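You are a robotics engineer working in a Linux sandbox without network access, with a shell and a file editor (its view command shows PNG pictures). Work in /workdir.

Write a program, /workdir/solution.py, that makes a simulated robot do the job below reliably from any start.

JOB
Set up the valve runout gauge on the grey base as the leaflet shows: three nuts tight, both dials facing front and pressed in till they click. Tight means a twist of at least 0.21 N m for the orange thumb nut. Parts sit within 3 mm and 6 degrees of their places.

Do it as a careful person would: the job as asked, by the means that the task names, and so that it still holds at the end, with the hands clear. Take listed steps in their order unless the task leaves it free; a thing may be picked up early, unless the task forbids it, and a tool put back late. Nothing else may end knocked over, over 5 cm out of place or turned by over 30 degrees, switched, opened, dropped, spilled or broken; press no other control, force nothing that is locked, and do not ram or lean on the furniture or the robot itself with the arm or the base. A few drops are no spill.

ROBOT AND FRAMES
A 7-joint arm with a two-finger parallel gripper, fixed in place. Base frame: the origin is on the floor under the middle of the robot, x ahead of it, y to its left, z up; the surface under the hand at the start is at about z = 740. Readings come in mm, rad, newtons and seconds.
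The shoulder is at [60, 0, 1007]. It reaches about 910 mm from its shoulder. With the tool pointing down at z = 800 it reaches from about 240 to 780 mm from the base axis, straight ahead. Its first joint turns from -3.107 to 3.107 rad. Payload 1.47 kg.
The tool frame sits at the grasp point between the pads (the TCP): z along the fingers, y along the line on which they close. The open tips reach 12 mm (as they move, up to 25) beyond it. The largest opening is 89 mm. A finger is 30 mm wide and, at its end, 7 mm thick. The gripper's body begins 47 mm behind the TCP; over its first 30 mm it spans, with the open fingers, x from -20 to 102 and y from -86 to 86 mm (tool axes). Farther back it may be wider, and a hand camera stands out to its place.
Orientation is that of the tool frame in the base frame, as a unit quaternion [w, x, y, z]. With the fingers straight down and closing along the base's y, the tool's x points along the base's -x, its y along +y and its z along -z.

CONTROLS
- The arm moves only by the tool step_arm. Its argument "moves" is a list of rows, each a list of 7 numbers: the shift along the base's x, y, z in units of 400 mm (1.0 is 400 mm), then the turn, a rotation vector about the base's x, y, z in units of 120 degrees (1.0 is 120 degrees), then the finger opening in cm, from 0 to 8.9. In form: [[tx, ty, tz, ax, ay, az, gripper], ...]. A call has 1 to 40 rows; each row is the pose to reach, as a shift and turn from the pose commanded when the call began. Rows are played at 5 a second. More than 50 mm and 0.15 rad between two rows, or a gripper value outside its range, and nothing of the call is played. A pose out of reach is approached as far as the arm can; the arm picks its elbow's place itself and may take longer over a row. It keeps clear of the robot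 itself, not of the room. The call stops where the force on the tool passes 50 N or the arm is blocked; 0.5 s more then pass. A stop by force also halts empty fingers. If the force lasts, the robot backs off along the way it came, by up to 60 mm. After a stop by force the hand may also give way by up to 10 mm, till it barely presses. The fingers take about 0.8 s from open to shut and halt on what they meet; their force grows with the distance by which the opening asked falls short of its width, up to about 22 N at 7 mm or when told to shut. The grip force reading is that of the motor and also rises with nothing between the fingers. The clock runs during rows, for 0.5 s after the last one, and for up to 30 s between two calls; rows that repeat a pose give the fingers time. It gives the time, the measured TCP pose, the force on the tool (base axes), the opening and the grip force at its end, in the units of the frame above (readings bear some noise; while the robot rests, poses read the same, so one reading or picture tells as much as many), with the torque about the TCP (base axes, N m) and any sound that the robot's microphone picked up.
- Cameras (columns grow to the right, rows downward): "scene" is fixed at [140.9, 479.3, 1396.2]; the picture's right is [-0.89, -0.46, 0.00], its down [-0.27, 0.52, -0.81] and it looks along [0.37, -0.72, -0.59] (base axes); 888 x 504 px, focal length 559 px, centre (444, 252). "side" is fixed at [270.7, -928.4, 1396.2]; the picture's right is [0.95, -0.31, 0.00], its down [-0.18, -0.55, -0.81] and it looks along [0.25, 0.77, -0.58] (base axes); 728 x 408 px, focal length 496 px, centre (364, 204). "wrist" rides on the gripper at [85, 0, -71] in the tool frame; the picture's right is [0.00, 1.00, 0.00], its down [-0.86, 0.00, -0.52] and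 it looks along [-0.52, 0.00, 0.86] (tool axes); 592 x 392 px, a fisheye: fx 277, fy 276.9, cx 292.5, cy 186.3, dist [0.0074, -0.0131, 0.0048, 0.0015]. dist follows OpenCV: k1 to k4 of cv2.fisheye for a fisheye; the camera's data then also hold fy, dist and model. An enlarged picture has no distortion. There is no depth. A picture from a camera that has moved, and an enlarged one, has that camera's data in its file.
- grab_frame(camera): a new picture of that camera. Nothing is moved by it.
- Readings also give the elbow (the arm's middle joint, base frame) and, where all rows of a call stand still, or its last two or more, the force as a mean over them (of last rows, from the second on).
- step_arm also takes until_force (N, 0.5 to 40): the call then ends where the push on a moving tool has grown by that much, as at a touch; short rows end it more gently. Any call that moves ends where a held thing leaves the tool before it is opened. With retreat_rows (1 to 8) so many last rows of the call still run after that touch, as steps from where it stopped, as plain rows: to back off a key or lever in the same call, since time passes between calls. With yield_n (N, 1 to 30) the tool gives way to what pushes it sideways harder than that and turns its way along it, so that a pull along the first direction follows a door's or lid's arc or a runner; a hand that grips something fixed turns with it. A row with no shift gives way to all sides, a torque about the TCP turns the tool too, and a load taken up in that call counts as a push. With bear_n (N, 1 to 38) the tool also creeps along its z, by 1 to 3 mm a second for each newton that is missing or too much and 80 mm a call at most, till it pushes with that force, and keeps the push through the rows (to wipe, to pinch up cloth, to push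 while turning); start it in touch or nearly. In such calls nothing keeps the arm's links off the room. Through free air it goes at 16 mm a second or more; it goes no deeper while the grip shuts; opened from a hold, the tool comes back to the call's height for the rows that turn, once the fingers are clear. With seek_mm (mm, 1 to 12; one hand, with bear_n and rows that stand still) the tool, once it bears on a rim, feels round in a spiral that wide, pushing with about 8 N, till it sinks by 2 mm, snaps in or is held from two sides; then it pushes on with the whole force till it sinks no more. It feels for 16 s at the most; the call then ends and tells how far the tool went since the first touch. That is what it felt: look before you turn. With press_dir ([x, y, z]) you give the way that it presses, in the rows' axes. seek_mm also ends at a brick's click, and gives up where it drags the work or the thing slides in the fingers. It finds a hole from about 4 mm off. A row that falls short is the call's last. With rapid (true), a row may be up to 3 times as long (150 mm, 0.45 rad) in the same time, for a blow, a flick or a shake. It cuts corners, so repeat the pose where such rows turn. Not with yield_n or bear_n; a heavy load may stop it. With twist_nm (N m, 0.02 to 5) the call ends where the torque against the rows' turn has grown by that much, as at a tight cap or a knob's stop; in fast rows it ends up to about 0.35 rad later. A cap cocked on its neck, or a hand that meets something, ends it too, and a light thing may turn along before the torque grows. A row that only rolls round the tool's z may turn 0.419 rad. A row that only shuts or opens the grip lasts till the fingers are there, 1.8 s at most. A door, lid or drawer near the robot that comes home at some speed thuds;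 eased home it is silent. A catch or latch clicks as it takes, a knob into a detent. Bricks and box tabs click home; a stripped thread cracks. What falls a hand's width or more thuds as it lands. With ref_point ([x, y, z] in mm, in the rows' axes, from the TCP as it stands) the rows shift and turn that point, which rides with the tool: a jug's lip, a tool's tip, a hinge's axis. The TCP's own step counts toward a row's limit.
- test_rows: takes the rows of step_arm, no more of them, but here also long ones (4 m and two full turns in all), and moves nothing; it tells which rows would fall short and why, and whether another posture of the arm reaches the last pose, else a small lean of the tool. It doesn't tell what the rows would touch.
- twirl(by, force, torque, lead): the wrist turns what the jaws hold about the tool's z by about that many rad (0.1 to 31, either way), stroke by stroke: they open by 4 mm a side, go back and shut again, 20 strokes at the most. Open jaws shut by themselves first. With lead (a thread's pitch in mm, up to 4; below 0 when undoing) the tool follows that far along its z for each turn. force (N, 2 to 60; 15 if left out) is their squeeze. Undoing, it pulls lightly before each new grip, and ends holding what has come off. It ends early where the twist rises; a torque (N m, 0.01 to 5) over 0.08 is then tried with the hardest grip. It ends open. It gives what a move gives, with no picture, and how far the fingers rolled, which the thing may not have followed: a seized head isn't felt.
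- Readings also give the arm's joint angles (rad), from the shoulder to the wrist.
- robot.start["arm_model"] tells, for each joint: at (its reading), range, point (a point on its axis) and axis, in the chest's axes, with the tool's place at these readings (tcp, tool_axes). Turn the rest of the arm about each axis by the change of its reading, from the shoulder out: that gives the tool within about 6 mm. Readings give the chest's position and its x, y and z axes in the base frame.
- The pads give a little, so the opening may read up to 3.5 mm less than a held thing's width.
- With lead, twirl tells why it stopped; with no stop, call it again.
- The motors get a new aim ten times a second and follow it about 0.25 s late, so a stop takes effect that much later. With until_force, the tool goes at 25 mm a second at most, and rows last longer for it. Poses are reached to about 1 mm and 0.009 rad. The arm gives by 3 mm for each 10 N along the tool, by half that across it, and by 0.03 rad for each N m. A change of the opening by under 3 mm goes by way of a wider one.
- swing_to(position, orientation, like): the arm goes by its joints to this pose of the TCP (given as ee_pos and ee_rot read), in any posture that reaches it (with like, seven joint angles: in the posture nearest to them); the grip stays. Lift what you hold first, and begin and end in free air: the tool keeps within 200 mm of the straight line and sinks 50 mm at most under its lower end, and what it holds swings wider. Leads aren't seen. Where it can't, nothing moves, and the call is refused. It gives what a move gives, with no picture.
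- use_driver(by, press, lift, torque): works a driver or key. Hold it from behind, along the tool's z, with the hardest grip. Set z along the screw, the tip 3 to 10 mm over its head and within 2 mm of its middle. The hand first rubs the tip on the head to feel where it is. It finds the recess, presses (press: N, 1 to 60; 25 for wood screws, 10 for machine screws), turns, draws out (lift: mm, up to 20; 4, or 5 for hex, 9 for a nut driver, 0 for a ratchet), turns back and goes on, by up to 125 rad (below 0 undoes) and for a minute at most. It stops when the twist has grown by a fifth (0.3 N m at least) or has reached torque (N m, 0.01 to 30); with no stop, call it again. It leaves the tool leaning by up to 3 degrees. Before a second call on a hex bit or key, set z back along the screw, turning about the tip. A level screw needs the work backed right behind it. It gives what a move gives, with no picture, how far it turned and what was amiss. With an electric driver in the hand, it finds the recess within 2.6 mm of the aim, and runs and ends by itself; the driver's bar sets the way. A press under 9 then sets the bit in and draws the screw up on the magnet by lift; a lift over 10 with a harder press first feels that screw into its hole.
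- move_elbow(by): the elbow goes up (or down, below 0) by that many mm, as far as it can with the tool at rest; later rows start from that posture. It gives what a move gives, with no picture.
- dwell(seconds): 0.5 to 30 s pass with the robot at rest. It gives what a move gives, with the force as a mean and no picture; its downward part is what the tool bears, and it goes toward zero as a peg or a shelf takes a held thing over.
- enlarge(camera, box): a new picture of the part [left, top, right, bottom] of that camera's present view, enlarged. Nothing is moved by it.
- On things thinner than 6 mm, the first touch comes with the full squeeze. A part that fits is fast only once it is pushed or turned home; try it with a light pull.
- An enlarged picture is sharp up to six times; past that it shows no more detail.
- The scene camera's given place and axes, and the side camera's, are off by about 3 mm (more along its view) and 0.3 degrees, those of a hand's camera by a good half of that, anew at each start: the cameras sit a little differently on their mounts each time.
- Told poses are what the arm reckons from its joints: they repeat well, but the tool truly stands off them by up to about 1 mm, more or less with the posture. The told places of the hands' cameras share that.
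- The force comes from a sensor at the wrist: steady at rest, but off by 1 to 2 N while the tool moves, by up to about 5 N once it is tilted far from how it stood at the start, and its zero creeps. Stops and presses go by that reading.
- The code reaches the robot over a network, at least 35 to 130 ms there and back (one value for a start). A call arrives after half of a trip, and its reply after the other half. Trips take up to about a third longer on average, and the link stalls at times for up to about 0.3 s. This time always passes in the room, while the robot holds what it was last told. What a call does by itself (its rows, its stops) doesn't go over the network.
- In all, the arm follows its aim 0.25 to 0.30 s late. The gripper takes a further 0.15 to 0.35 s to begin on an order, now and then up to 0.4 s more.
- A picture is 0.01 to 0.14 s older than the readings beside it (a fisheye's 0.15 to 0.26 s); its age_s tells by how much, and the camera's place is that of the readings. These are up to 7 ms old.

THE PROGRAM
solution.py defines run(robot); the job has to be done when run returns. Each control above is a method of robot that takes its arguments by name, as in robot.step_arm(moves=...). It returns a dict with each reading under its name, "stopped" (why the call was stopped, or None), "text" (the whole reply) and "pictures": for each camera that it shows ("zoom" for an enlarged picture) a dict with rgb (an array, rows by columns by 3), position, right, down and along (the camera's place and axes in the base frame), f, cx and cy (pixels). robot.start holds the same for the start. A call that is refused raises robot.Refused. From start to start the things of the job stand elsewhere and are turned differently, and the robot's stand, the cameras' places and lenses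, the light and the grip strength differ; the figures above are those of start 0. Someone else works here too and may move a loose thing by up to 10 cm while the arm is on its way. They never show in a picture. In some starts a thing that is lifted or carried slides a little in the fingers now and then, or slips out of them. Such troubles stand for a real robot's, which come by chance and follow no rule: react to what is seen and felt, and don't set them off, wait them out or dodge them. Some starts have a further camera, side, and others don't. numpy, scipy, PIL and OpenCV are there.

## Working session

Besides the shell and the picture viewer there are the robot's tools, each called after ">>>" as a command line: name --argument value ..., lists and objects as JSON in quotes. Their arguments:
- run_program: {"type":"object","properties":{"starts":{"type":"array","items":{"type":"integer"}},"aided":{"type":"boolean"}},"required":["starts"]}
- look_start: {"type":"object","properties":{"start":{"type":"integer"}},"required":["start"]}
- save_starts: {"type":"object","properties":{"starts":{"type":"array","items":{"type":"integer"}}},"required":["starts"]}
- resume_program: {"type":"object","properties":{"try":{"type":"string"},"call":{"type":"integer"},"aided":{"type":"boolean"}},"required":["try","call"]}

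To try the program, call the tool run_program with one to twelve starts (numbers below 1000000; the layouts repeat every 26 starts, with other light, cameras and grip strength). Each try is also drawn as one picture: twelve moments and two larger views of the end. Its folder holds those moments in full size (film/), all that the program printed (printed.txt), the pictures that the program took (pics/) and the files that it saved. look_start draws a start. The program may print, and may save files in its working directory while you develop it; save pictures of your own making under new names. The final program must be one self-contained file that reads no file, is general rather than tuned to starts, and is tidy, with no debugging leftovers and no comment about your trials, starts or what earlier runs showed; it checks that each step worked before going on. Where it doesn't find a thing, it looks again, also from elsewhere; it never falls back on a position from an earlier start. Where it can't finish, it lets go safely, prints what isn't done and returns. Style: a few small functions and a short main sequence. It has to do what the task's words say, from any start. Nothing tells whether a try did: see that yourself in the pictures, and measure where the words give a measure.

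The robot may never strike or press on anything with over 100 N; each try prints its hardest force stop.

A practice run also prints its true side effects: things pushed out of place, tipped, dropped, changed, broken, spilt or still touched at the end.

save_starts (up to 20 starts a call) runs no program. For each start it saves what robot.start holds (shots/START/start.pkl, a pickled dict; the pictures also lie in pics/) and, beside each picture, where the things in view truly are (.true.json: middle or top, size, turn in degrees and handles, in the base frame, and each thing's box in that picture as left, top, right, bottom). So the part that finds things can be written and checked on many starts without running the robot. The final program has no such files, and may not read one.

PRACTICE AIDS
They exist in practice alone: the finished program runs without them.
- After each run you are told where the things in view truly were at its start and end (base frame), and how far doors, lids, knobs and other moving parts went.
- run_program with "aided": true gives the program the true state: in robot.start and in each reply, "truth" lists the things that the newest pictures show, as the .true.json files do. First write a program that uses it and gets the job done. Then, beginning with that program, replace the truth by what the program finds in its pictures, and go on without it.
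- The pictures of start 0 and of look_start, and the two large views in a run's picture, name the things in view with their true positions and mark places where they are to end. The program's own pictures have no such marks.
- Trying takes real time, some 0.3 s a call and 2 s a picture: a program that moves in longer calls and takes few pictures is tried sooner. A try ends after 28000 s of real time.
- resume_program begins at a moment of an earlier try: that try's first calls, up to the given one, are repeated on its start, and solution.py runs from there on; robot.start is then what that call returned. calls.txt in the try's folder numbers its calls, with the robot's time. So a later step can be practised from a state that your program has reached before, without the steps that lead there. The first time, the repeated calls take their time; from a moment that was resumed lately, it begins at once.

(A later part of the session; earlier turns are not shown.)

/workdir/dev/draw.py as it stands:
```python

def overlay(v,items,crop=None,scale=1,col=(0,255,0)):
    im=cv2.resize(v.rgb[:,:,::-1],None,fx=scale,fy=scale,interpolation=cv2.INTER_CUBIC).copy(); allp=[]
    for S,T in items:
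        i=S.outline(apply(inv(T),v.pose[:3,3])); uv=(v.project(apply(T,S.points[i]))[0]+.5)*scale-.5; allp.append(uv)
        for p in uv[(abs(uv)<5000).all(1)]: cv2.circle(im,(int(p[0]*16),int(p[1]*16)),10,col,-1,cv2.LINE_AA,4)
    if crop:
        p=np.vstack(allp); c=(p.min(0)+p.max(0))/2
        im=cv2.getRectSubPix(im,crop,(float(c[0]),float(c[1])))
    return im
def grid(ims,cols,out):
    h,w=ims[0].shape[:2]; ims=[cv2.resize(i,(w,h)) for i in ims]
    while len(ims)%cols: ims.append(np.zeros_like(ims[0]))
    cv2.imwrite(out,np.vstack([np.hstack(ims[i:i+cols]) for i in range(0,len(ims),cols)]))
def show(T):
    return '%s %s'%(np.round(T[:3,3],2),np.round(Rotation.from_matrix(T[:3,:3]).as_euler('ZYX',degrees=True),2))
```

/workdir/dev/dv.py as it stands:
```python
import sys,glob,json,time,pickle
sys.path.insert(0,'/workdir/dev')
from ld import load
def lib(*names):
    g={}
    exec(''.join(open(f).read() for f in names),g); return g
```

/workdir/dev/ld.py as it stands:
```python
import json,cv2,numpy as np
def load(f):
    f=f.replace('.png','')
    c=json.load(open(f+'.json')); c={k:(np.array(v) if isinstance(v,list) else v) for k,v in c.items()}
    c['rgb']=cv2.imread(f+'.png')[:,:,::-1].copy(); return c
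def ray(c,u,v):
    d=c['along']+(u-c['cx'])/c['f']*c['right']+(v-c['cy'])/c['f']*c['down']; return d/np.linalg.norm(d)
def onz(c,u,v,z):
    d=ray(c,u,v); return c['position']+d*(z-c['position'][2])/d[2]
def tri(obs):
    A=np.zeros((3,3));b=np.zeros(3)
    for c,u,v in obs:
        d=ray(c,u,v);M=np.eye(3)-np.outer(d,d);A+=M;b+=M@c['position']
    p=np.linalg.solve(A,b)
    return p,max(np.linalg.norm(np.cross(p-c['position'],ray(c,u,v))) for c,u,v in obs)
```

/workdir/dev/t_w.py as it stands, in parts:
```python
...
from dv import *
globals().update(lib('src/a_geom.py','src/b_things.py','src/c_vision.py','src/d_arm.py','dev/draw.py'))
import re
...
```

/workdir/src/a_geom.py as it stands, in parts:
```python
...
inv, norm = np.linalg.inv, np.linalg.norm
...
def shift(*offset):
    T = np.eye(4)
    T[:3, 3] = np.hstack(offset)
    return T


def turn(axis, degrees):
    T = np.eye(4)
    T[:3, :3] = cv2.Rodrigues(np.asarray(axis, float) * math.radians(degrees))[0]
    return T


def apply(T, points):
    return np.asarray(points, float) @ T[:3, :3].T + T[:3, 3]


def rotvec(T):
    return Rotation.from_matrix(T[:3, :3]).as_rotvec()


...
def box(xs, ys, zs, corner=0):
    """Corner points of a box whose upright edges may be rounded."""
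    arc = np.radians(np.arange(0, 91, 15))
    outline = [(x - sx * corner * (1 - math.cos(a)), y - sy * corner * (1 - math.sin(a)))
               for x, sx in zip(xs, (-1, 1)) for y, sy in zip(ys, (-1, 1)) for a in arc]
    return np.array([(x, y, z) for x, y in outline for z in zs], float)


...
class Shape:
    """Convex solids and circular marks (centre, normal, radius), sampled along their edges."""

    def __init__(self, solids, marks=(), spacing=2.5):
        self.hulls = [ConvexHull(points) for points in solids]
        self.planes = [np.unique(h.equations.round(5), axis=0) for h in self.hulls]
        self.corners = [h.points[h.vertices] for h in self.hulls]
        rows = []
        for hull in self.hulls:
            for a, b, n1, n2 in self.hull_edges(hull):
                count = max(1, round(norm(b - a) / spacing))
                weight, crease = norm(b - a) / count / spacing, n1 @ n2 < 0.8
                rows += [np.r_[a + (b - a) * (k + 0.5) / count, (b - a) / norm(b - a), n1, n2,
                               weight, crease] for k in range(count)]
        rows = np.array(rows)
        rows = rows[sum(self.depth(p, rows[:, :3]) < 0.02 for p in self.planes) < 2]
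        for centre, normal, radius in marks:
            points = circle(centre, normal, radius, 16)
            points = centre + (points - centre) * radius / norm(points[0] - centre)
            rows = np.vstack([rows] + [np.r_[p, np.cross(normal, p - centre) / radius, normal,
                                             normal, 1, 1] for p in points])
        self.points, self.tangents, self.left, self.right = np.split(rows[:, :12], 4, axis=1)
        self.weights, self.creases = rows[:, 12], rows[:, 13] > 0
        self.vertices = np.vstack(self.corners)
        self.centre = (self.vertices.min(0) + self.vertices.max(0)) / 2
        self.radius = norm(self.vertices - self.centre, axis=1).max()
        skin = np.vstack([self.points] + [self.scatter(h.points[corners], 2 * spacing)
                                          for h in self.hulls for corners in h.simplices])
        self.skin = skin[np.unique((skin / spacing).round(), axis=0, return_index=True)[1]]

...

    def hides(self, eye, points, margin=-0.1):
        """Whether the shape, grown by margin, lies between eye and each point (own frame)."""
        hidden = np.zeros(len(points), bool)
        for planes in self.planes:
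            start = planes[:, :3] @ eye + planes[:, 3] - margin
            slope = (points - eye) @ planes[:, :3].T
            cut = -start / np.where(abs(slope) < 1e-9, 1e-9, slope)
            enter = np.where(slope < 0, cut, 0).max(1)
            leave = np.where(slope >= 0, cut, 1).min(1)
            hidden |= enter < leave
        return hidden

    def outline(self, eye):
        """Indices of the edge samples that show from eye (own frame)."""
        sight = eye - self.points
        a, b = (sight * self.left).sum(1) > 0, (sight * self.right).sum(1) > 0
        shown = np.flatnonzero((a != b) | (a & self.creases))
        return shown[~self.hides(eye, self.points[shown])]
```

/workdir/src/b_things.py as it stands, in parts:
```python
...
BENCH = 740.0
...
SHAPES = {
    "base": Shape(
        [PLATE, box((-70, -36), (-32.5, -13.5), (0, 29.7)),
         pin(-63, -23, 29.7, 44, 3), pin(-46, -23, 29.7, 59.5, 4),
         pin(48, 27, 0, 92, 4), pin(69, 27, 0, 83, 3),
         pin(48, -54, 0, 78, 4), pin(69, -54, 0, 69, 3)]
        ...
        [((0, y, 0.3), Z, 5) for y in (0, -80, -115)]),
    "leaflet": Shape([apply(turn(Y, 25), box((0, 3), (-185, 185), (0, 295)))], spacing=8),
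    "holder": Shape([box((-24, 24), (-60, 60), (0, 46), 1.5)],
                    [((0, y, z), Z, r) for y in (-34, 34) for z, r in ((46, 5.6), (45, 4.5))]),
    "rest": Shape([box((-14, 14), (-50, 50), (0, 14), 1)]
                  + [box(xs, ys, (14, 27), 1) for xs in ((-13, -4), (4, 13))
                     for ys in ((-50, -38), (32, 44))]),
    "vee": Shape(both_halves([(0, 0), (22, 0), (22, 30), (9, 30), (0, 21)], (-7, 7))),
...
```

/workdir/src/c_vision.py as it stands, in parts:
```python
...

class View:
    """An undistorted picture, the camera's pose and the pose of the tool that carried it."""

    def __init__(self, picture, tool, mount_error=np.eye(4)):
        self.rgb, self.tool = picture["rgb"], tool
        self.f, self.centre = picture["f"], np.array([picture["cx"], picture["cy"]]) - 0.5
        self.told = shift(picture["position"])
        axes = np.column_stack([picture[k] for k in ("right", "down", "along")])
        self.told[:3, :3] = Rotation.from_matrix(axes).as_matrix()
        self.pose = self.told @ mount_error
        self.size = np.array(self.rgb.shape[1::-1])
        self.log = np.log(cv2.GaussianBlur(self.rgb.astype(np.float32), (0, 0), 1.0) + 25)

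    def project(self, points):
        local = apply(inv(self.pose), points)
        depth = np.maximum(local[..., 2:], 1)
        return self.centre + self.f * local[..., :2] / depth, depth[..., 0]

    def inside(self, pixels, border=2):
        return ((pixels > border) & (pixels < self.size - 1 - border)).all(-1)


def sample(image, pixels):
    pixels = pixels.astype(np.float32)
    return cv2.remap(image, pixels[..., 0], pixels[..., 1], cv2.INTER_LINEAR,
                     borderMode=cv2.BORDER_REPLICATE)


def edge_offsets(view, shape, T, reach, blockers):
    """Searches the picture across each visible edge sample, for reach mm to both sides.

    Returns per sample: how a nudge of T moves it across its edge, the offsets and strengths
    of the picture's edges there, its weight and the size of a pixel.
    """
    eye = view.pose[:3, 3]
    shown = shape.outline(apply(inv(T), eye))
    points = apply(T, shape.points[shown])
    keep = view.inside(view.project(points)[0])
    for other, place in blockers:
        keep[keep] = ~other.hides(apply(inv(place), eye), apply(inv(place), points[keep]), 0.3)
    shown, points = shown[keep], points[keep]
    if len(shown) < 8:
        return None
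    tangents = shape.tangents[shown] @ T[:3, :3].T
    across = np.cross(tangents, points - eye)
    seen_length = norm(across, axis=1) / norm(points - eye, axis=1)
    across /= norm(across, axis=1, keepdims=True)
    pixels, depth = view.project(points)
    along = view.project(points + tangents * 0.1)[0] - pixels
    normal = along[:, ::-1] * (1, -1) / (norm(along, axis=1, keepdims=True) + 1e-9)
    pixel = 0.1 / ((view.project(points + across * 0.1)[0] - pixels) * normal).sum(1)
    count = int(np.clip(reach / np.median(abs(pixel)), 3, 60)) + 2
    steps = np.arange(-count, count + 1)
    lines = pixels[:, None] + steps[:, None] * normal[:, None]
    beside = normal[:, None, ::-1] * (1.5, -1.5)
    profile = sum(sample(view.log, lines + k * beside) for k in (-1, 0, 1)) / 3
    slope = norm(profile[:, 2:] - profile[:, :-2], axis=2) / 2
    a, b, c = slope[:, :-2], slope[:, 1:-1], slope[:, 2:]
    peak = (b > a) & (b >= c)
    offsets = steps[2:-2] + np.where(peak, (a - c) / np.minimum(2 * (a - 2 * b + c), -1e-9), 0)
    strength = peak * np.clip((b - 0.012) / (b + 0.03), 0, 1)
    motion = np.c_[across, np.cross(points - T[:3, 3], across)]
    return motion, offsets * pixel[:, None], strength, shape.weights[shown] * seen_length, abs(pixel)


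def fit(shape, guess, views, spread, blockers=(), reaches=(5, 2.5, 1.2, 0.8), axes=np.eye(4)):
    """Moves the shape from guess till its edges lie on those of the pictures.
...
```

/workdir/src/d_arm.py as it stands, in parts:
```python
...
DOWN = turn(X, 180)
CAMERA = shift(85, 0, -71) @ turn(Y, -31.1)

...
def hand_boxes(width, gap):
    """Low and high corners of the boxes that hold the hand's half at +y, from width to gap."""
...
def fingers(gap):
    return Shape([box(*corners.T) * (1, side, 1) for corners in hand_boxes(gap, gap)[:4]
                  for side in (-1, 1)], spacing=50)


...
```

```bash
cd /workdir
cat > dev/data.py <<'EOF'
import sys; sys.path.insert(0,'/workdir/dev')
from dv import *
import os
globals().update(lib(*[f for f in sorted(glob.glob('/workdir/src/*.py')) if 'z_main' not in f],'/workdir/dev/draw.py'))
NAMES={'blue vee block':'vee','red end stop':'stop','master valve':'valve','yellow roller arm':'roller','tall black spacer':'black','short brass spacer':'brass','green dial arm':'arm','dial indicator':'dial','orange thumb nut':'nut','dial holder':'holder','valve rest':'rest'}
LEAF={0:(886,-145,0),1:(891,-131,-1),2:(885,-40,-2),3:(880,-178,1),4:(875,-150,-1),5:(875,-65,1),6:(882,-99,-2),7:(881,-105,-2),8:(892,-10,0),9:(884,-82,-2),10:(892,90,0),11:(888,99,1),12:(888,-66,-1)}
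REST={0:(735,-6,-7),1:(654,125,-17),2:(631,154,-11),3:(703,90,0),4:(703,90,0),5:(703,140,0),6:(679,172,16),7:(721,95,14),8:(741,201,0),9:(660,129,16),10:(693,310,29),11:(687,276,-4),12:(656,227,-24)}
def folder(k): return glob.glob(f'/workdir/runs/00[89]_start{k}')[0]
def views(k,mount=np.eye(4)): return [View(load(f),None,mount) for f in sorted(glob.glob(folder(k)+'/pics/*zoom.png'))]
def base_guess(k):
    l=[l for l in open(folder(k)+'/log.txt') if l.startswith('base')][0]
    return shift(np.array(l[l.index('[')+1:l.index(']')].split(),float))
def truth(k):
    out={}
    for c in ('scene','side','wrist'):
        f=f'/workdir/shots/{k}/pics/000_{c}.true.json'
        if os.path.exists(f):
            for t in json.load(open(f))['things']:
                if t['name'] in NAMES: out[NAMES[t['name']],tuple(t['centre'])]=t
    return [(k_,np.array(c),t['yaw']+90,t['tilt']) for (k_,c),t in out.items()]
EOF
cat > dev/t_leaf.py <<'EOF'
from data import *
for k in (0,12,5):
    vs=views(k); x,y,a=LEAF[k]; res=[]
    for lean in (20,24,28,32,36,40):
      for hw in (170,180,190,200,210):
        L=266/math.cos(math.radians(lean))
        S=Shape([apply(turn(Y,lean),box((0,1.5),(-hw,hw),(0,L)))],spacing=8)
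        for x0 in (785,800):
            T,s=fit(S,shift(x0,y,741)@turn(Z,a),[vs[i] for i in (0,4,5,6,8)],(10,3,.5,.1,.1,1),[(fingers(89),v.told@inv(CAMERA)) for v in vs[:1]],reaches=(8,4,2,1))
            res.append((round(s,2),lean,hw,show(T)))
    print(k,LEAF[k],*sorted(res)[::-1][:3],sep='\n')
ims=[]
for k,i in ((3,4),(5,4),(0,4),(8,4)):
    v=views(k)[i]; x,y,a=REST[k]
    ims.append(overlay(v,[(SHAPES['rest'],shift(x,y,740)@turn(Z,a))],crop=(300,420),scale=2.2))
grid(ims,4,'/tmp/r.png')
EOF
cd dev && time python3 t_leaf.py
```

```text
0
(886, -145, 0)
(np.float64(0.93), 28, 210, '[ 789.44 -146.3   741.05] [ 0.18  0.01 -0.01]')
(np.float64(0.92), 32, 210, '[ 789.32 -146.16  741.29] [ 0.13 -0.01 -0.03]')
(np.float64(0.89), 32, 200, '[ 789.33 -146.39  741.25] [ 0.11 -0.   -0.03]')
12
(888, -66, -1)
(np.float64(0.81), 28, 210, '[793.42 -65.21 740.91] [-0.62 -0.01  0.01]')
(np.float64(0.81), 28, 200, '[793.48 -65.17 740.83] [-0.67 -0.    0.01]')
(np.float64(0.81), 24, 200, '[793.53 -65.49 740.74] [-0.72  0.   -0.  ]')
5
(875, -65, 1)
(np.float64(0.91), 28, 210, '[780.47 -65.56 740.85] [ 1.09  0.02 -0.02]')
(np.float64(0.88), 28, 200, '[780.47 -65.41 740.88] [ 1.08  0.01 -0.  ]')
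(np.float64(0.84), 32, 200, '[782.02 -66.24 741.07] [ 1.79 -0.01  0.02]')
real	0m9.199s
user	0m8.411s
sys	0m0.324s
```

View /tmp/r.png

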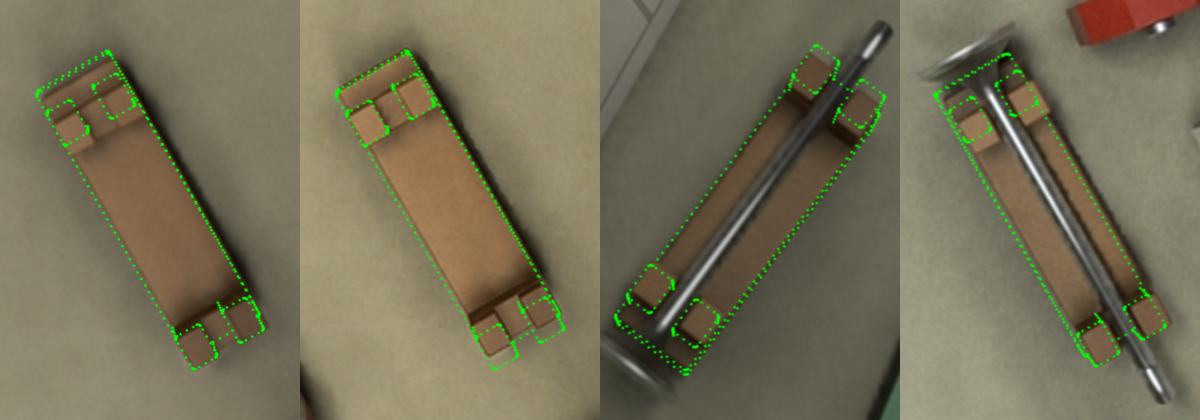

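```bash
cd /workdir && python3 - <<'EOF'
s=open('src/b_things.py').read()
s=s.replace('''Shape([apply(turn(Y, 25), box((0, 3), (-185, 185), (0, 295)))], spacing=8)''','''Shape([apply(turn(Y, 29), box((0, 1.5), (-210, 210), (1, 304)))], spacing=5)''')
s=s.replace('''    "rest": Shape([box((-14, 14), (-50, 50), (0, 14), 1)]
                  + [box(xs, ys, (14, 27), 1) for xs in ((-13, -4), (4, 13))
                     for ys in ((-50, -38), (32, 44))]),''','''    "rest": Shape([box((-14, 14), (-50, 50), (0, 12))]
                  + [box(xs, ys, (12, 27)) for xs in ((-14, -4), (4, 14))
                     for ys in ((-48, -38), (32, 42))]),''')
open('src/b_things.py','w').write(s)
EOF
cat > dev/t_col.py <<'EOF'
from data import *
import collections
st=collections.defaultdict(list)
def pose(kind,c,yaw):
    S=SHAPES[kind]; return shift(c)@turn(Z,yaw)@shift(-S.centre)
for k in range(13):
    vs=views(k); B=base_guess(k)
    items=[(kind,pose(kind,c,yaw)) for kind,c,yaw,tilt in truth(k) if kind not in('dial','rest')]+[('base',B),('rest',shift(*REST[k][:2],740)@turn(Z,REST[k][2]))]
    meds=[]
    for v in vs[1:7]:
        bench=np.median(v.rgb[:380].reshape(-1,3),0); meds.append(bench)
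        hsv=cv2.cvtColor((v.rgb/bench*(0.62,0.6,0.5)).astype(np.float32),cv2.COLOR_RGB2HSV)
        for kind,T in items:
            m=np.zeros(v.rgb.shape[:2],np.uint8)
            uv=v.project(apply(T,SHAPES[kind].vertices))[0]
            if not (v.inside(uv).all() and uv[:,1].max()<370): continue
            for c in SHAPES[kind].corners: cv2.fillConvexPoly(m,cv2.convexHull(v.project(apply(T,c))[0].round().astype(np.int32)),1)
            m=cv2.erode(m,np.ones((5,5)))>0
            if m.sum()<20: continue
            p=hsv[m]; h=(p[:,0]+60)%360-60
            st[kind].append(np.r_[np.percentile(h,[25,50,75]),np.percentile(p[:,1],[25,50,75])*100,np.percentile(p[:,2],[25,50,75])*100])
    print(k,np.min(meds,0),np.max(meds,0),end=' | ')
print()
for kind,a in st.items():
    a=np.array(a); print(kind.ljust(7),len(a),'H',a[:,0].min().round(),np.median(a[:,1]).round(),a[:,2].max().round(),' Hmed',a[:,1].min().round(),a[:,1].max().round(),' S',a[:,3].min().round(),a[:,4].min().round(),np.median(a[:,4]).round(),a[:,4].max().round(),' V',a[:,7].min().round(),np.median(a[:,7]).round(),a[:,7].max().round())
EOF
cd dev && time python3 t_col.py
```

```text
0 [101.  99.  82.] [157. 155. 129.] | 1 [158. 150. 125.] [191. 182. 154.] | 2 [138. 129. 104.] [160. 151. 124.] | 3 [135. 127. 102.] [163. 156. 128.] | 4 [156. 157. 129.] [183. 185. 155.] | 5 [147. 138. 110.] [184. 174. 136.] | 6 [166. 155. 124.] [185. 171. 141.] | 7 [165. 152. 117.] [204. 185. 138.] | 8 [147. 146. 124.] [183. 182. 156.] | 9 [153. 138. 100.] [167. 149. 109.] | 10 [166. 150. 114.] [220. 202. 158.] | 11 [127. 124. 110.] [151. 146. 128.] | 12 [136. 124. 100.] [158. 146. 119.] | 
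vee     25 H 215.0 218.0 221.0  Hmed 216.0 220.0  S 23.0 37.0 47.0 66.0  V 34.0 52.0 71.0
arm     26 H 104.0 126.0 133.0  Hmed 113.0 132.0  S 21.0 22.0 30.0 45.0  V 43.0 51.0 62.0
valve   5 H 32.0 48.0 67.0  Hmed 36.0 57.0  S 6.0 12.0 15.0 27.0  V 33.0 37.0 42.0
rest    8 H 30.0 32.0 38.0  Hmed 31.0 32.0  S 26.0 34.0 46.0 51.0  V 40.0 54.0 63.0
black   13 H 35.0 51.0 125.0  Hmed 45.0 57.0  S 3.0 10.0 16.0 22.0  V 16.0 21.0 30.0
nut     39 H 20.0 23.0 26.0  Hmed 20.0 26.0  S 50.0 51.0 70.0 85.0  V 69.0 81.0 89.0
brass   11 H 36.0 40.0 58.0  Hmed 40.0 50.0  S 35.0 52.0 65.0 73.0  V 44.0 50.0 78.0
stop    12 H 7.0 9.0 17.0  Hmed 8.0 11.0  S 48.0 49.0 60.0 74.0  V 44.0 55.0 62.0
roller  9 H 41.0 43.0 45.0  Hmed 42.0 44.0  S 53.0 56.0 68.0 76.0  V 42.0 69.0 84.0
holder  1 H 29.0 31.0 32.0  Hmed 31.0 31.0  S 36.0 38.0 38.0 38.0  V 63.0 63.0 63.0
real	0m5.427s
user	0m4.787s
sys	0m0.356s
```

```bash
cd /workdir && python3 - <<'EOF'
s=open('src/c_vision.py').read()
old=s[s.index('class View:'):s.index('def sample')]
new='''class View:
    """An undistorted picture of the hand camera, with the hand's pose and gap at that time."""

    def __init__(self, picture, tool, gap, mount_error, balance=None):
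        rgb = cv2.GaussianBlur(picture["rgb"].astype(np.float32), (0, 0), 1.0)
        self.log, self.size = np.log(rgb + 25), np.array(rgb.shape[1::-1])
        self.f, self.centre = picture["f"], np.array([picture["cx"], picture["cy"]]) - 0.5
        self.told = shift(picture["position"])
        axes = np.column_stack([picture[k] for k in ("right", "down", "along")])
        self.told[:3, :3] = Rotation.from_matrix(axes).as_matrix()
        self.pose, self.tool, self.hand = self.told @ mount_error, tool, (fingers(round(gap)), tool)
        self.clear = ~self.silhouette(*self.hand, grown=4)
        self.balance = np.median(rgb[self.clear], axis=0) if balance is None else balance
        self.hsv = cv2.cvtColor((rgb / self.balance * BENCH_COLOUR).astype(np.float32), cv2.COLOR_RGB2HSV)
        self.hsv[..., 0] = (self.hsv[..., 0] + 60) % 360 - 60
        self.hsv[..., 2] /= np.percentile(self.hsv[..., 2][self.clear], 75)

    def project(self, points):
        local = apply(inv(self.pose), points)
        depth = np.maximum(local[..., 2:], 1)
        return self.centre + self.f * local[..., :2] / depth, depth[..., 0]

    def on_level(self, pixels, height):
        """The points at that height which show at the pixels."""
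        rays = np.c_[(pixels - self.centre) / self.f, np.ones(len(pixels))] @ self.pose[:3, :3].T
        return self.pose[:3, 3] + rays * (height - self.pose[2, 3]) / np.minimum(rays[:, 2:], -0.05)

    def shows(self, pixels):
        """Whether the pixels lie in the picture and beside the hand."""
        inside = ((pixels > 2) & (pixels < self.size - 3)).all(-1)
        return inside & self.at(self.clear, pixels)

    def at(self, image, pixels):
        u, v = np.moveaxis(np.clip(pixels + 0.5, 0, self.size - 1).astype(int), -1, 0)
        return image[v, u]

    def silhouette(self, shape, T, grown=0):
        mask = np.zeros(self.size[::-1], np.uint8)
        for corners in shape.corners:
            pixels = np.clip(self.project(apply(T, corners))[0], -9000, 9000)
            cv2.fillConvexPoly(mask, cv2.convexHull(pixels.round().astype(np.int32)), 1)
        return cv2.dilate(mask, np.ones((2 * grown + 1,) * 2)) > 0

    def coloured(self, colour):
        return (cv2.inRange(self.hsv, *np.transpose(colour)) > 0) & self.clear

    @functools.cached_property
    def edge_maps(self):
        """For eight directions: how well an edge across that direction shows near each pixel."""
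        small = cv2.resize(self.log, None, fx=0.5, fy=0.5, interpolation=cv2.INTER_AREA)
        gy, gx = np.gradient(small, axis=(0, 1))
        twice = ((gx + 1j * gy) ** 2).sum(2)
        slope = np.sqrt(abs(twice))
        strength = np.clip((slope - 0.025) / (slope + 0.05), 0, 1)
        maps = [strength * np.clip(np.cos(np.angle(twice) - k * np.pi / 4), 0, 1) for k in range(8)]
        return np.array([cv2.GaussianBlur(cv2.dilate(m.astype(np.float32), np.ones((3, 3))), (0, 0), 1)
                         for m in maps])


'''
s=s.replace(old,new)
s=s.replace('''    keep = view.inside(view.project(points)[0])
    for other, place in blockers:
        keep[keep]''','''    pixels = view.project(points)[0]
    keep = ((pixels > 2) & (pixels < view.size - 3)).all(1)
    for other, place in [view.hand, *blockers]:
        keep[keep]''')
open('src/c_vision.py','w').write(s)

s=open('src/d_arm.py').read()
s=s.replace("hand_boxes(gap, gap)[:4]\n","hand_boxes(gap, gap)[:6]\n")
open('src/d_arm.py','w').write(s)

s=open('src/a_geom.py').read()
s=s.replace('''        hidden = np.zeros(len(points), bool)
        for planes in self.planes:
''','''        hidden = np.zeros(len(points), bool)
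        for planes in self.planes if self.near_sight(eye, points) else ():
''')
s=s.replace('''    def hides(self,''','''    def holds(self, points, margin=0.0):
        return np.any([self.depth(planes, points) < margin for planes in self.planes], axis=0)

    def near_sight(self, eye, points):
        rays = (points - eye) / norm(points - eye, axis=1, keepdims=True)
        return (norm(self.centre - eye) ** 2 - (rays @ (self.centre - eye)) ** 2 < self.radius ** 2).any()

    def hides(self,''')
old=s[s.index('    def outline(self, eye):'):]
new='''    def facing(self, eye):
        """Indices of the edge samples that are turned toward eye (own frame)."""
        sight = eye - self.points
        a, b = (sight * self.left).sum(1) > 0, (sight * self.right).sum(1) > 0
        return np.flatnonzero((a != b) | (a & self.creases))

    def outline(self, eye):
        shown = self.facing(eye)
        return shown[~self.hides(eye, self.points[shown])]
'''
s=s.replace(old,new)
open('src/a_geom.py','w').write(s)

s=open('src/b_things.py').read()
s+='''
# Ranges of hue, saturation and brightness, in a picture whose bench has BENCH_COLOUR.
BENCH_COLOUR = (0.62, 0.6, 0.5)
GREY, WOOD = ((-60, 300), (0, 0.13), (0.2, 9)), ((26, 38), (0.27, 0.62), (0.3, 9))
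COLOURS = {
    "base": GREY, "leaflet": GREY, "holder": WOOD, "rest": WOOD, "dial": GREY,
    "vee": ((195, 245), (0.15, 1), (0.15, 9)), "arm": ((85, 160), (0.14, 1), (0.15, 9)),
    "stop": ((-15, 16), (0.33, 1), (0.15, 9)), "nut": ((15, 29), (0.42, 1), (0.3, 9)),
    "roller": ((36, 54), (0.42, 1), (0.3, 9)), "brass": ((30, 62), (0.36, 1), (0.2, 9)),
    "black": ((-60, 300), (0, 0.45), (0, 0.48)), "valve": ((-60, 300), (0, 0.3), (0, 0.62))}

# The turns that leave a thing looking the same, and the ways it lies on the bench (usual first).
FLIPS = [np.eye(4), turn(Z, 180)]
SPINS = [turn(Z, angle) for angle in range(0, 360, 30)]
TWINS = {kind: [np.eye(4)] for kind in SHAPES}
TWINS.update(vee=FLIPS, stop=FLIPS, holder=FLIPS, valve=[turn(Y, a) for a in range(0, 360, 30)])
UP, ON_END, SIDES = np.eye(4), turn(Y, 90), [turn(X, 90), turn(X, -90)]
LYING = {kind: [UP] for kind in SHAPES}
LYING.update(
    vee=[UP, SIDES[0], ON_END, turn(X, 180)], stop=[UP, turn(X, 78), ON_END, turn(X, 180)],
    roller=[UP, *SIDES, turn(Y, 176)], arm=[UP, *SIDES, turn(X, 180)],
    valve=[turn(X, 6.5), turn(X, -90)],
    dial=[ON_END, turn(Y, -90), turn(X, 72), turn(X, -72)])
for name in ("nut", "black", "brass"):
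    TWINS[name] = SPINS + [shift(2 * SHAPES[name].centre) @ turn(X, 180) @ T for T in SPINS]
    LYING[name] = [UP, ON_END]


def laid(kind, lie, heading=0, spot=(0, 0)):
    """The pose of a thing that lies on the bench with its middle over spot."""
    T = turn(Z, heading) @ lie @ shift(-SHAPES[kind].centre)
    return shift(spot, BENCH - apply(T, SHAPES[kind].vertices)[:, 2].min()) @ T


class Thing:
    def __init__(self, kind, pose):
        self.kind, self.shape, self.pose, self.seated = kind, SHAPES[kind], pose, False

    @property
    def centre(self):
        return apply(self.pose, self.shape.centre)

    @property
    def skin(self):
        return apply(self.pose, self.shape.skin)
'''
open('src/b_things.py','w').write(s)
EOF
cat > src/c_wsearch.py <<'EOF'


# ---------------------------------------------------------------- finding things

FLAT, PROPPED = (5, 5, 0.3, 0.3, 0.3, 6), (5, 5, 6, 10, 10, 8)
ON_REST = shift(0, 0, 25 - BENCH) @ shift(0, 0, 2 * BENCH)


def templates(kind, usual):
    """Poses of the thing over the origin, in all headings."""
    shape = SHAPES[kind]
    lies = [laid(kind, lie) for lie in LYING[kind][:1 if usual and kind != "dial" else None]]
    if kind == "valve":
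        lies.append(shift(0, 0, BENCH + 25))
    count = 4 * math.ceil(shape.radius / 5) if kind != "leaflet" else 180
    for lie in lies:
        headings = np.arange(count) * 360 / count
        for twin in TWINS[kind][1:]:
            spin = lie @ twin @ inv(lie)
            if spin[2, 2] > 0.999:
                period = abs(math.degrees(rotvec(spin)[2]))
                headings = headings[headings < (period - 0.1 if period > 170 else 1)]
        yield from (turn(Z, heading) @ lie for heading in headings)


def template_scores(view, shape, T, spots, mask):
    """How well the picture fits the shape at the pose T, shifted to each of the spots."""
    middle = shift(spots.mean(0)) @ T
    shown = shape.facing(apply(inv(middle), view.pose[:3, 3]))
    length = np.cumsum(shape.weights[shown])
    shown = shown[np.searchsorted(length, np.linspace(0.3, length[-1] - 0.3, 48))]
    edge = apply(middle, shape.points[shown])
    along = view.project(edge + shape.tangents[shown] @ T[:3, :3].T)[0] - view.project(edge)[0]
    direction = np.round(np.arctan2(along[:, 0], -along[:, 1]) * 8 / np.pi).astype(int) % 8
    core = apply(T, 0.3 * shape.centre + 0.7 * shape.skin[::len(shape.skin) // 12])
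    scores = view.at(mask, view.project(core + spots[:, None])[0]).mean(1) ** 0.5
    good = scores > 0.55
    pixels = view.project(apply(T, shape.points[shown]) + spots[good, None])[0]
    u, v = np.moveaxis(np.clip(pixels / 2 + 0.25, 0, view.size // 2 - 1).astype(int), -1, 0)
    scores[good] *= np.where(view.shows(pixels), view.edge_maps[direction, v, u], 0.15).mean(1)
    return scores * good


def guesses(kind, view, known, usual):
    """Scored poses at which the picture may show a thing of the kind."""
    shape, mask = SHAPES[kind], view.coloured(COLOURS[kind])
    for thing in known:
        if thing.kind != "rest" and (thing.kind != "base" or usual):
            mask &= ~view.silhouette(thing.shape, thing.pose, 1)
    poses = list(templates(kind, usual))
    step = max(2.5, shape.radius / 25)
    seeds = cv2.dilate(cv2.morphologyEx(mask.astype(np.uint8), cv2.MORPH_OPEN, np.ones((2, 2))), np.ones((7, 7)))
    spots = view.on_level(np.argwhere(seeds[::2, ::2])[:, ::-1] * 2, apply(poses[0], shape.centre)[2])
    spots = np.unique((spots[(spots[:, 0] > 270) & (spots[:, 0] < 930)] / step).round() * (step, step, 0), axis=0)
    tiles = np.unique(spots // (32 * step), axis=0, return_inverse=True)[1].ravel()
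    for tile in set(tiles):
        near = spots[tiles == tile]
        for T in poses if len(near) > 8 else ():
            scores = template_scores(view, shape, T, near, mask)
            yield scores.max(), shift(near[scores.argmax()]) @ T


def solids(things):
    return [(thing.shape, thing.pose) for thing in things]


def judge(kind, T, views, known, spread, reaches=(5, 2.5, 1.2, 0.8)):
    """Fits a thing of the kind from the guess T; returns how sure it is and its pose."""
    shape = SHAPES[kind]
    T, share = fit(shape, T, views, spread, solids(known), reaches)
    skin, matches = apply(T, shape.skin[::5]), []
    for view in views:
        eye, core = view.pose[:3, 3], 0.25 * apply(T, shape.centre) + 0.75 * skin
        for other, place in solids(known):
            core = core[~other.hides(apply(inv(place), eye), apply(inv(place), core))]
        pixels = view.project(core)[0]
        matches += list(view.at(view.coloured(COLOURS[kind]), pixels[view.shows(pixels)]))
    crossed = sum(other.holds(apply(inv(place), skin), -1.5).mean() for other, place in solids(known))
    sunk = max(0, BENCH - 1.5 - skin[:, 2].min())
    colour = min(1, 2 * sum(matches) / max(len(matches), len(skin) / 2))
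    return share * colour ** 0.5 - 3 * crossed - sunk / 20, T


def best_views(views, point, count=3):
    """The views that show the point best."""
    def worth(view):
        pixel, depth = view.project(point)
        return view.f / depth * (1.5 - abs(pixel - view.centre).max() / view.centre[0])
    return sorted((v for v in views if v.shows(v.project(point)[0])), key=worth)[-count:]


def search(kind, views, known, usual=True, tries=12):
    """The likeliest poses of things of the kind that aren't known yet, as (sureness, pose)."""
    shape, picked, found = SHAPES[kind], [], []
    for score, T in sorted((g for v in views for g in guesses(kind, v, known, usual)), key=lambda g: -g[0]):
        marks = apply(T, shape.vertices[::max(1, len(shape.vertices) // 8)])
        if len(picked) < tries and score > 0.15 and all(abs(marks - m).max() > 14 for m in picked):
            picked += [apply(T @ twin, shape.vertices[::max(1, len(shape.vertices) // 8)]) for twin in TWINS[kind]]
            tries += len(TWINS[kind]) - 1
            found.append(judge(kind, T, best_views(views, apply(T, shape.centre)), known, FLAT))
    return sorted(found, key=lambda f: -f[0])
EOF
python3 - <<'EOF'
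s=open('/workdir/dev/data.py').read()
s=s.replace("def views(k,mount=np.eye(4)): return [View(load(f),None,mount) for f in sorted(glob.glob(folder(k)+'/pics/*zoom.png'))]",'''def mkview(f,gap=89,mount=np.eye(4),balance=None,tool=None):
    p=load(f); t=shift(p['position']); t[:3,:3]=Rotation.from_matrix(np.column_stack([p[k] for k in ('right','down','along')])).as_matrix()
    v=View(p,t@inv(CAMERA) if tool is None else tool,gap,mount,balance); v.rgb=p['rgb']; return v
def views(k,mount=np.eye(4)):
    fs=sorted(glob.glob(folder(k)+'/pics/*zoom.png')); v0=mkview(fs[0],mount=mount)
    return [v0]+[mkview(f,mount=mount,balance=v0.balance) for f in fs[1:]]''')
open('/workdir/dev/data.py','w').write(s)
EOF
cat > dev/t_mount.py <<'EOF'
from data import *
for k in range(13):
    s=pickle.load(open(f'/workdir/shots/{k}/start.pkl','rb')); p=s['pictures']['wrist']
    t=shift(p['position']); t[:3,:3]=Rotation.from_matrix(np.column_stack([p[k] for k in ('right','down','along')])).as_matrix()
    tool=shift(s['ee_pos']); tool[:3,:3]=Rotation.from_quat(np.roll(s['ee_rot'],-1)).as_matrix()
    print(k,show(inv(tool)@t),round(p['f']),round(p['cx']),round(p['cy']),p['rgb'].shape[:2],end=' | ')
print(show(CAMERA))
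EOF
cd dev; python3 t_mount.py
```

```text
0 [ 85.9   0.3 -70.5] [ 8.993e+01 -5.000e-02 -3.113e+01] 277 292 186 (392, 592) | 1 [ 85.84  -0.2  -70.43] [ 8.991e+01  2.000e-02 -3.116e+01] 277 292 186 (392, 592) | 2 [ 85.8    0.54 -70.6 ] [ 8.999e+01  1.000e-02 -3.122e+01] 277 292 186 (392, 592) | 3 [ 85.6  -0.7 -70.6] [ 89.9    0.09 -31.13] 277 292 186 (392, 592) | 4 [ 84.4  -0.1 -70.9] [ 8.989e+01 -1.000e-02 -3.112e+01] 277 292 186 (392, 592) | 5 [ 84.56  -0.13 -70.97] [ 9.000e+01 -3.000e-02 -3.114e+01] 277 292 186 (392, 592) | 6 [ 85.9    0.17 -70.8 ] [ 9.005e+01 -5.000e-02 -3.116e+01] 277 292 186 (392, 592) | 7 [ 84.6   0.2 -70.8] [ 9.003e+01  2.000e-02 -3.115e+01] 277 292 186 (392, 592) | 8 [ 84.9  -0.3 -70.8] [ 8.997e+01 -4.000e-02 -3.120e+01] 277 292 186 (392, 592) | 9 [ 84.04   0.14 -70.83] [ 8.994e+01 -2.000e-02 -3.119e+01] 277 292 186 (392, 592) | 10 [ 84.8   -0.77 -70.7 ] [ 9.001e+01 -9.000e-02 -3.110e+01] 277 292 186 (392, 592) | 11 [ 85.1  -0.9 -70.8] [ 8.999e+01 -2.000e-02 -3.106e+01] 277 292 186 (392, 592) | 12 [ 85.04  -0.77 -70.83] [ 9.004e+01  4.000e-02 -3.105e+01] 277 292 186 (392, 592) | [ 85.   0. -71.] [  0.  -31.1   0. ]
```

```bash
cd /workdir && sed -i 's/^CAMERA = shift(85, 0, -71) @ turn(Y, -31.1)/CAMERA = shift(85, 0, -71) @ turn(Y, -31.1) @ turn(Z, 90)/' src/d_arm.py && sed -i '/^ON_REST/d' src/c_wsearch.py && cat > dev/t_search.py <<'EOF'
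from data import *
COUNT=dict(holder=1,rest=1,vee=2,stop=1,arm=2,nut=3,roller=1,brass=1,dial=2,black=1,valve=1)
for k in map(int,sys.argv[1:]):
    vs=views(k); t0=time.time(); known=[]; tr=truth(k); out=f'{k}: '
    for kind in ('base','leaflet'):
        t=time.time(); f=search(kind,vs[:1],known); known.append(Thing(kind,f[0][1]))
        ref=base_guess(k) if kind=='base' else shift(LEAF[k][0]-96,LEAF[k][1],740)
        out+=f'{kind} {f[0][0]:.2f} e{norm((ref-f[0][1])[:2,3]):.0f} {time.time()-t:.1f}s | '
    for kind,n in COUNT.items():
        t=time.time(); f=search(kind,vs[:7],known); out+=kind
        mine=[]
        for s,T in f:
            th=Thing(kind,T)
            if all(norm(th.centre-o.centre)>12 for o in mine):
                if len(mine)==n: out+=f' (next {s:.2f})'; break
                mine.append(th); ref=[c for kk,c,_,_ in tr if kk==kind]+([np.r_[REST[k][:2],753]] if kind=='rest' else [])
                e=min([norm((c-th.centre)[:2]) for c in ref] or [-1])
                out+=f' {s:.2f}'+(f' E{e:.0f}' if e>(18 if kind=='dial' else 4) else '')
        known+=mine; out+=f' {time.time()-t:.1f}s | '
    print(out,round(time.time()-t0))
EOF
cd dev; time python3 t_search.py 0 12
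```

```text
0: base 0.98 e0 5.2s | leaflet 0.96 e102 1.5s | holder 0.89 (next 0.58) 2.0s | rest 0.92 (next 0.51) 1.9s | vee 0.86 0.84 E261 (next 0.80) 0.6s | stop 0.92 (next 0.63) 0.6s | arm 0.91 0.91 1.3s | nut 1.00 0.95 0.74 (next 0.65) 0.4s | roller 0.97 (next 0.60) 2.5s | brass 0.78 (next 0.71) 0.5s | dial 0.92 0.82 (next 0.79) 25.7s | black 0.89 (next 0.76) 0.6s | valve 0.72 E162 (next 0.68) 7.8s |  50
12: base 0.99 e0 4.0s | leaflet 0.58 e150 1.1s | holder 0.95 (next 0.57) 2.0s | rest 0.79 E5 (next 0.72) 1.8s | vee 0.99 0.95 (next 0.55) 0.5s | stop 0.94 (next 0.55) 0.4s | arm 0.99 0.99 (next 0.60) 1.4s | nut 1.00 1.00 0.99 (next 0.32) 0.3s | roller 0.95 (next 0.51) 3.2s | brass 0.93 (next 0.65) 0.6s | dial 0.94 0.85 (next 0.83) 17.8s | black 1.00 (next 0.74) 0.5s | valve 0.71 E19 (next 0.67) 9.1s |  43
real	1m35.234s
user	1m30.582s
sys	0m0.327s
```

```bash
cd /workdir && cat >> src/c_wsearch.py <<'EOF'


def find_leaflet(base, views):
    """The leaflet leans against the wall, somewhere behind the base."""
    places = [base.pose @ shift(x, y, -16) for x in (100, 120) for y in range(-200, 201, 20)]
    fits = [fit(SHAPES["leaflet"], T, views, (10, 10, 0.3, 0.3, 1, 2), reaches=(12, 6, 3, 1.5)) for T in places]
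    return Thing("leaflet", max(fits, key=lambda f: f[1])[0])
EOF
cat > dev/t_valve.py <<'EOF'
from data import *
ims=[]
for k in (0,12,3,4,5,8):
    vs=views(k); known=[Thing('base',base_guess(k))]; t=time.time(); known.append(find_leaflet(known[0],vs[:7]))
    print(k,np.round(known[1].pose[:2,3]-(LEAF[k][0]-96,LEAF[k][1])),round(time.time()-t,1),end=' ')
    known.append(Thing('rest',search('rest',vs[:7],known)[0][1]))
    f=search('valve',vs[:7],known); c=[c for kk,c,_,_ in truth(k) if kk=='valve'][0]
    print([(round(s,2),round(norm(T[:3,3]-c))) for s,T in f[:6]])
    T=min(f,key=lambda f:norm(f[1][:3,3]-c))[1]
    v=best_views(vs[:7],c)[-1]
    ims.append(overlay(v,[(SHAPES['valve'],T)],crop=(380,380),scale=2))
grid(ims,3,'/tmp/r.png')
EOF
cd dev; time python3 t_valve.py
```

```text
0 [-1. -1.] 1.4 [(np.float64(0.35), 354), (np.float64(0.33), 350), (np.float64(0.23), 313), (np.float64(0.22), 357), (np.float64(0.2), 379), (np.float64(0.19), 364)]
12 [0. 1.] 1.5 [(np.float64(0.71), 19), (np.float64(0.67), 1), (np.float64(0.63), 282), (np.float64(0.54), 283), (np.float64(0.51), 331), (np.float64(0.47), 337)]
3 [ 3. -3.] 1.4 [(np.float64(0.88), 2), (np.float64(0.8), 10), (np.float64(0.7), 204), (np.float64(0.7), 249), (np.float64(0.69), 257), (np.float64(0.56), 568)]
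4 [1. 2.] 1.4 [(np.float64(0.73), 2), (np.float64(0.52), 18), (np.float64(0.42), 440), (np.float64(0.42), 440), (np.float64(0.37), 431), (np.float64(0.26), 423)]
5 [ 1. -1.] 1.4 [(np.float64(0.8), 2), (np.float64(0.55), 635), (np.float64(0.52), 634), (np.float64(0.49), 17), (np.float64(0.48), 620), (np.float64(0.41), 641)]
8 [ 4. -1.] 1.6 [(np.float64(0.56), 15), (np.float64(0.48), 28), (np.float64(0.35), 29), (np.float64(0.31), 415), (np.float64(0.29), 281), (np.float64(0.2), 80)]
real	1m12.233s
user	1m7.273s
sys	0m0.519s
```

View /tmp/r.png

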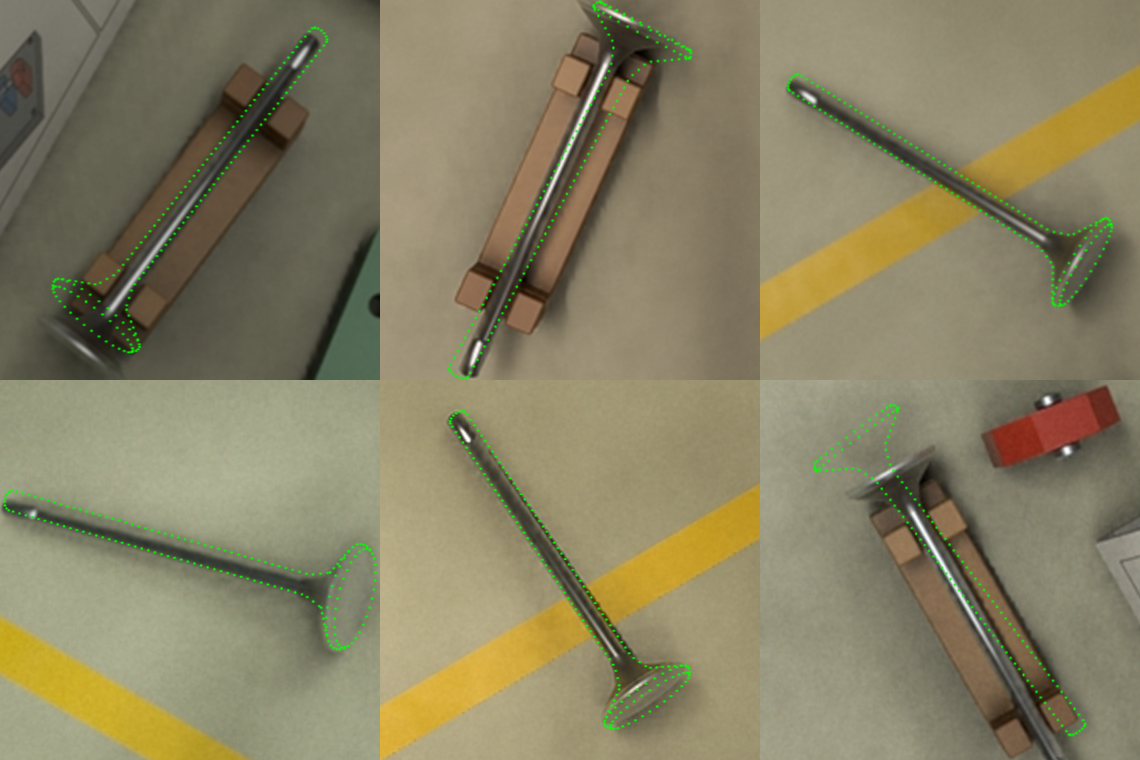

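```bash
cd /workdir && python3 - <<'EOF'
s=open('src/c_vision.py').read()
s=s.replace('''    slope = norm(profile[:, 2:]''','''    if shape.glint:
        profile = cv2.morphologyEx(profile, cv2.MORPH_OPEN, np.ones((1, 2 * round(shape.glint / 2 / size) + 1)))
    slope = norm(profile[:, 2:]''')
s=s.replace('''    count = int(np.clip(reach / np.median(abs(pixel)), 3, 60)) + 2
''','''    size = np.median(abs(pixel))
    count = int(np.clip((reach + shape.glint) / size, 3, 60)) + 2
''')
open('src/c_vision.py','w').write(s)
s=open('src/a_geom.py').read()
s=s.replace('''marks=(), spacing=2.5):
''','''marks=(), spacing=2.5, glint=0.0):
        self.glint = glint
''')
s=s.replace('''sampled along their edges."""''','''sampled along their edges.

    glint is the width of the highlights on a shiny thing, which aren't edges.
    """''')
open('src/a_geom.py','w').write(s)
EOF
cat > dev/t_valve2.py <<'EOF'
from data import *
rng=np.random.default_rng(0); data=[]
for k in range(13):
    vs=views(k)[:7]; c,yaw=[(c,y) for kk,c,y,_ in truth(k) if kk=='valve'][0]
    rest=Thing('rest',shift(*REST[k][:2],740)@turn(Z,REST[k][2]))
    T=shift(c)@turn(Z,yaw)@turn(X,6.5 if c[2]<760 else 0)
    data.append((k,best_views(vs,c),T,[rest]))
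for glint in (0,2,3,4):
    SHAPES['valve'].glint=glint; out=[]; sh=[]; bad=0
    for k,vs,T,known in data:
        s0,F0=judge('valve',T,vs,known,FLAT,(2.5,1.2,.8)); sh.append(round(s0,2)); out.append(np.round((inv(T)@F0)[:2,3],1))
        for i in range(8):
            G=T@shift(rng.uniform(-2,2),rng.uniform(-4,4),0)@turn(Z,rng.uniform(-3,3))
            s,F=judge('valve',G,vs,known,FLAT); bad+=norm((F-F0)[:2,3])>1.2 or norm(rotvec(F@inv(F0)))>.02
    print(glint,'bad',bad,np.array(sh),'rms',np.sqrt((np.array(out)**2).mean(0)).round(1),np.array(out).mean(0).round(1))
EOF
cd dev; time python3 t_valve2.py
```

```text
0 bad 18 [0.7  0.66 0.51 0.88 0.74 0.9  0.67 0.83 0.64 0.79 0.57 0.75 0.81] rms [1.4 1.7] [-0.2 -0.8]
2 bad 10 [0.68 0.59 0.53 0.87 0.73 0.89 0.66 0.77 0.63 0.8  0.58 0.73 0.78] rms [1.5 1.8] [-0.2 -0.8]
3 bad 7 [0.69 0.58 0.51 0.85 0.73 0.87 0.66 0.79 0.68 0.73 0.6  0.74 0.78] rms [1.5 2.1] [-0.5 -1. ]
4 bad 11 [0.69 0.53 0.49 0.86 0.73 0.87 0.64 0.78 0.69 0.75 0.6  0.72 0.8 ] rms [1.5 2.2] [-0.6 -1.2]
real	0m23.443s
user	0m21.352s
sys	0m0.970s
```

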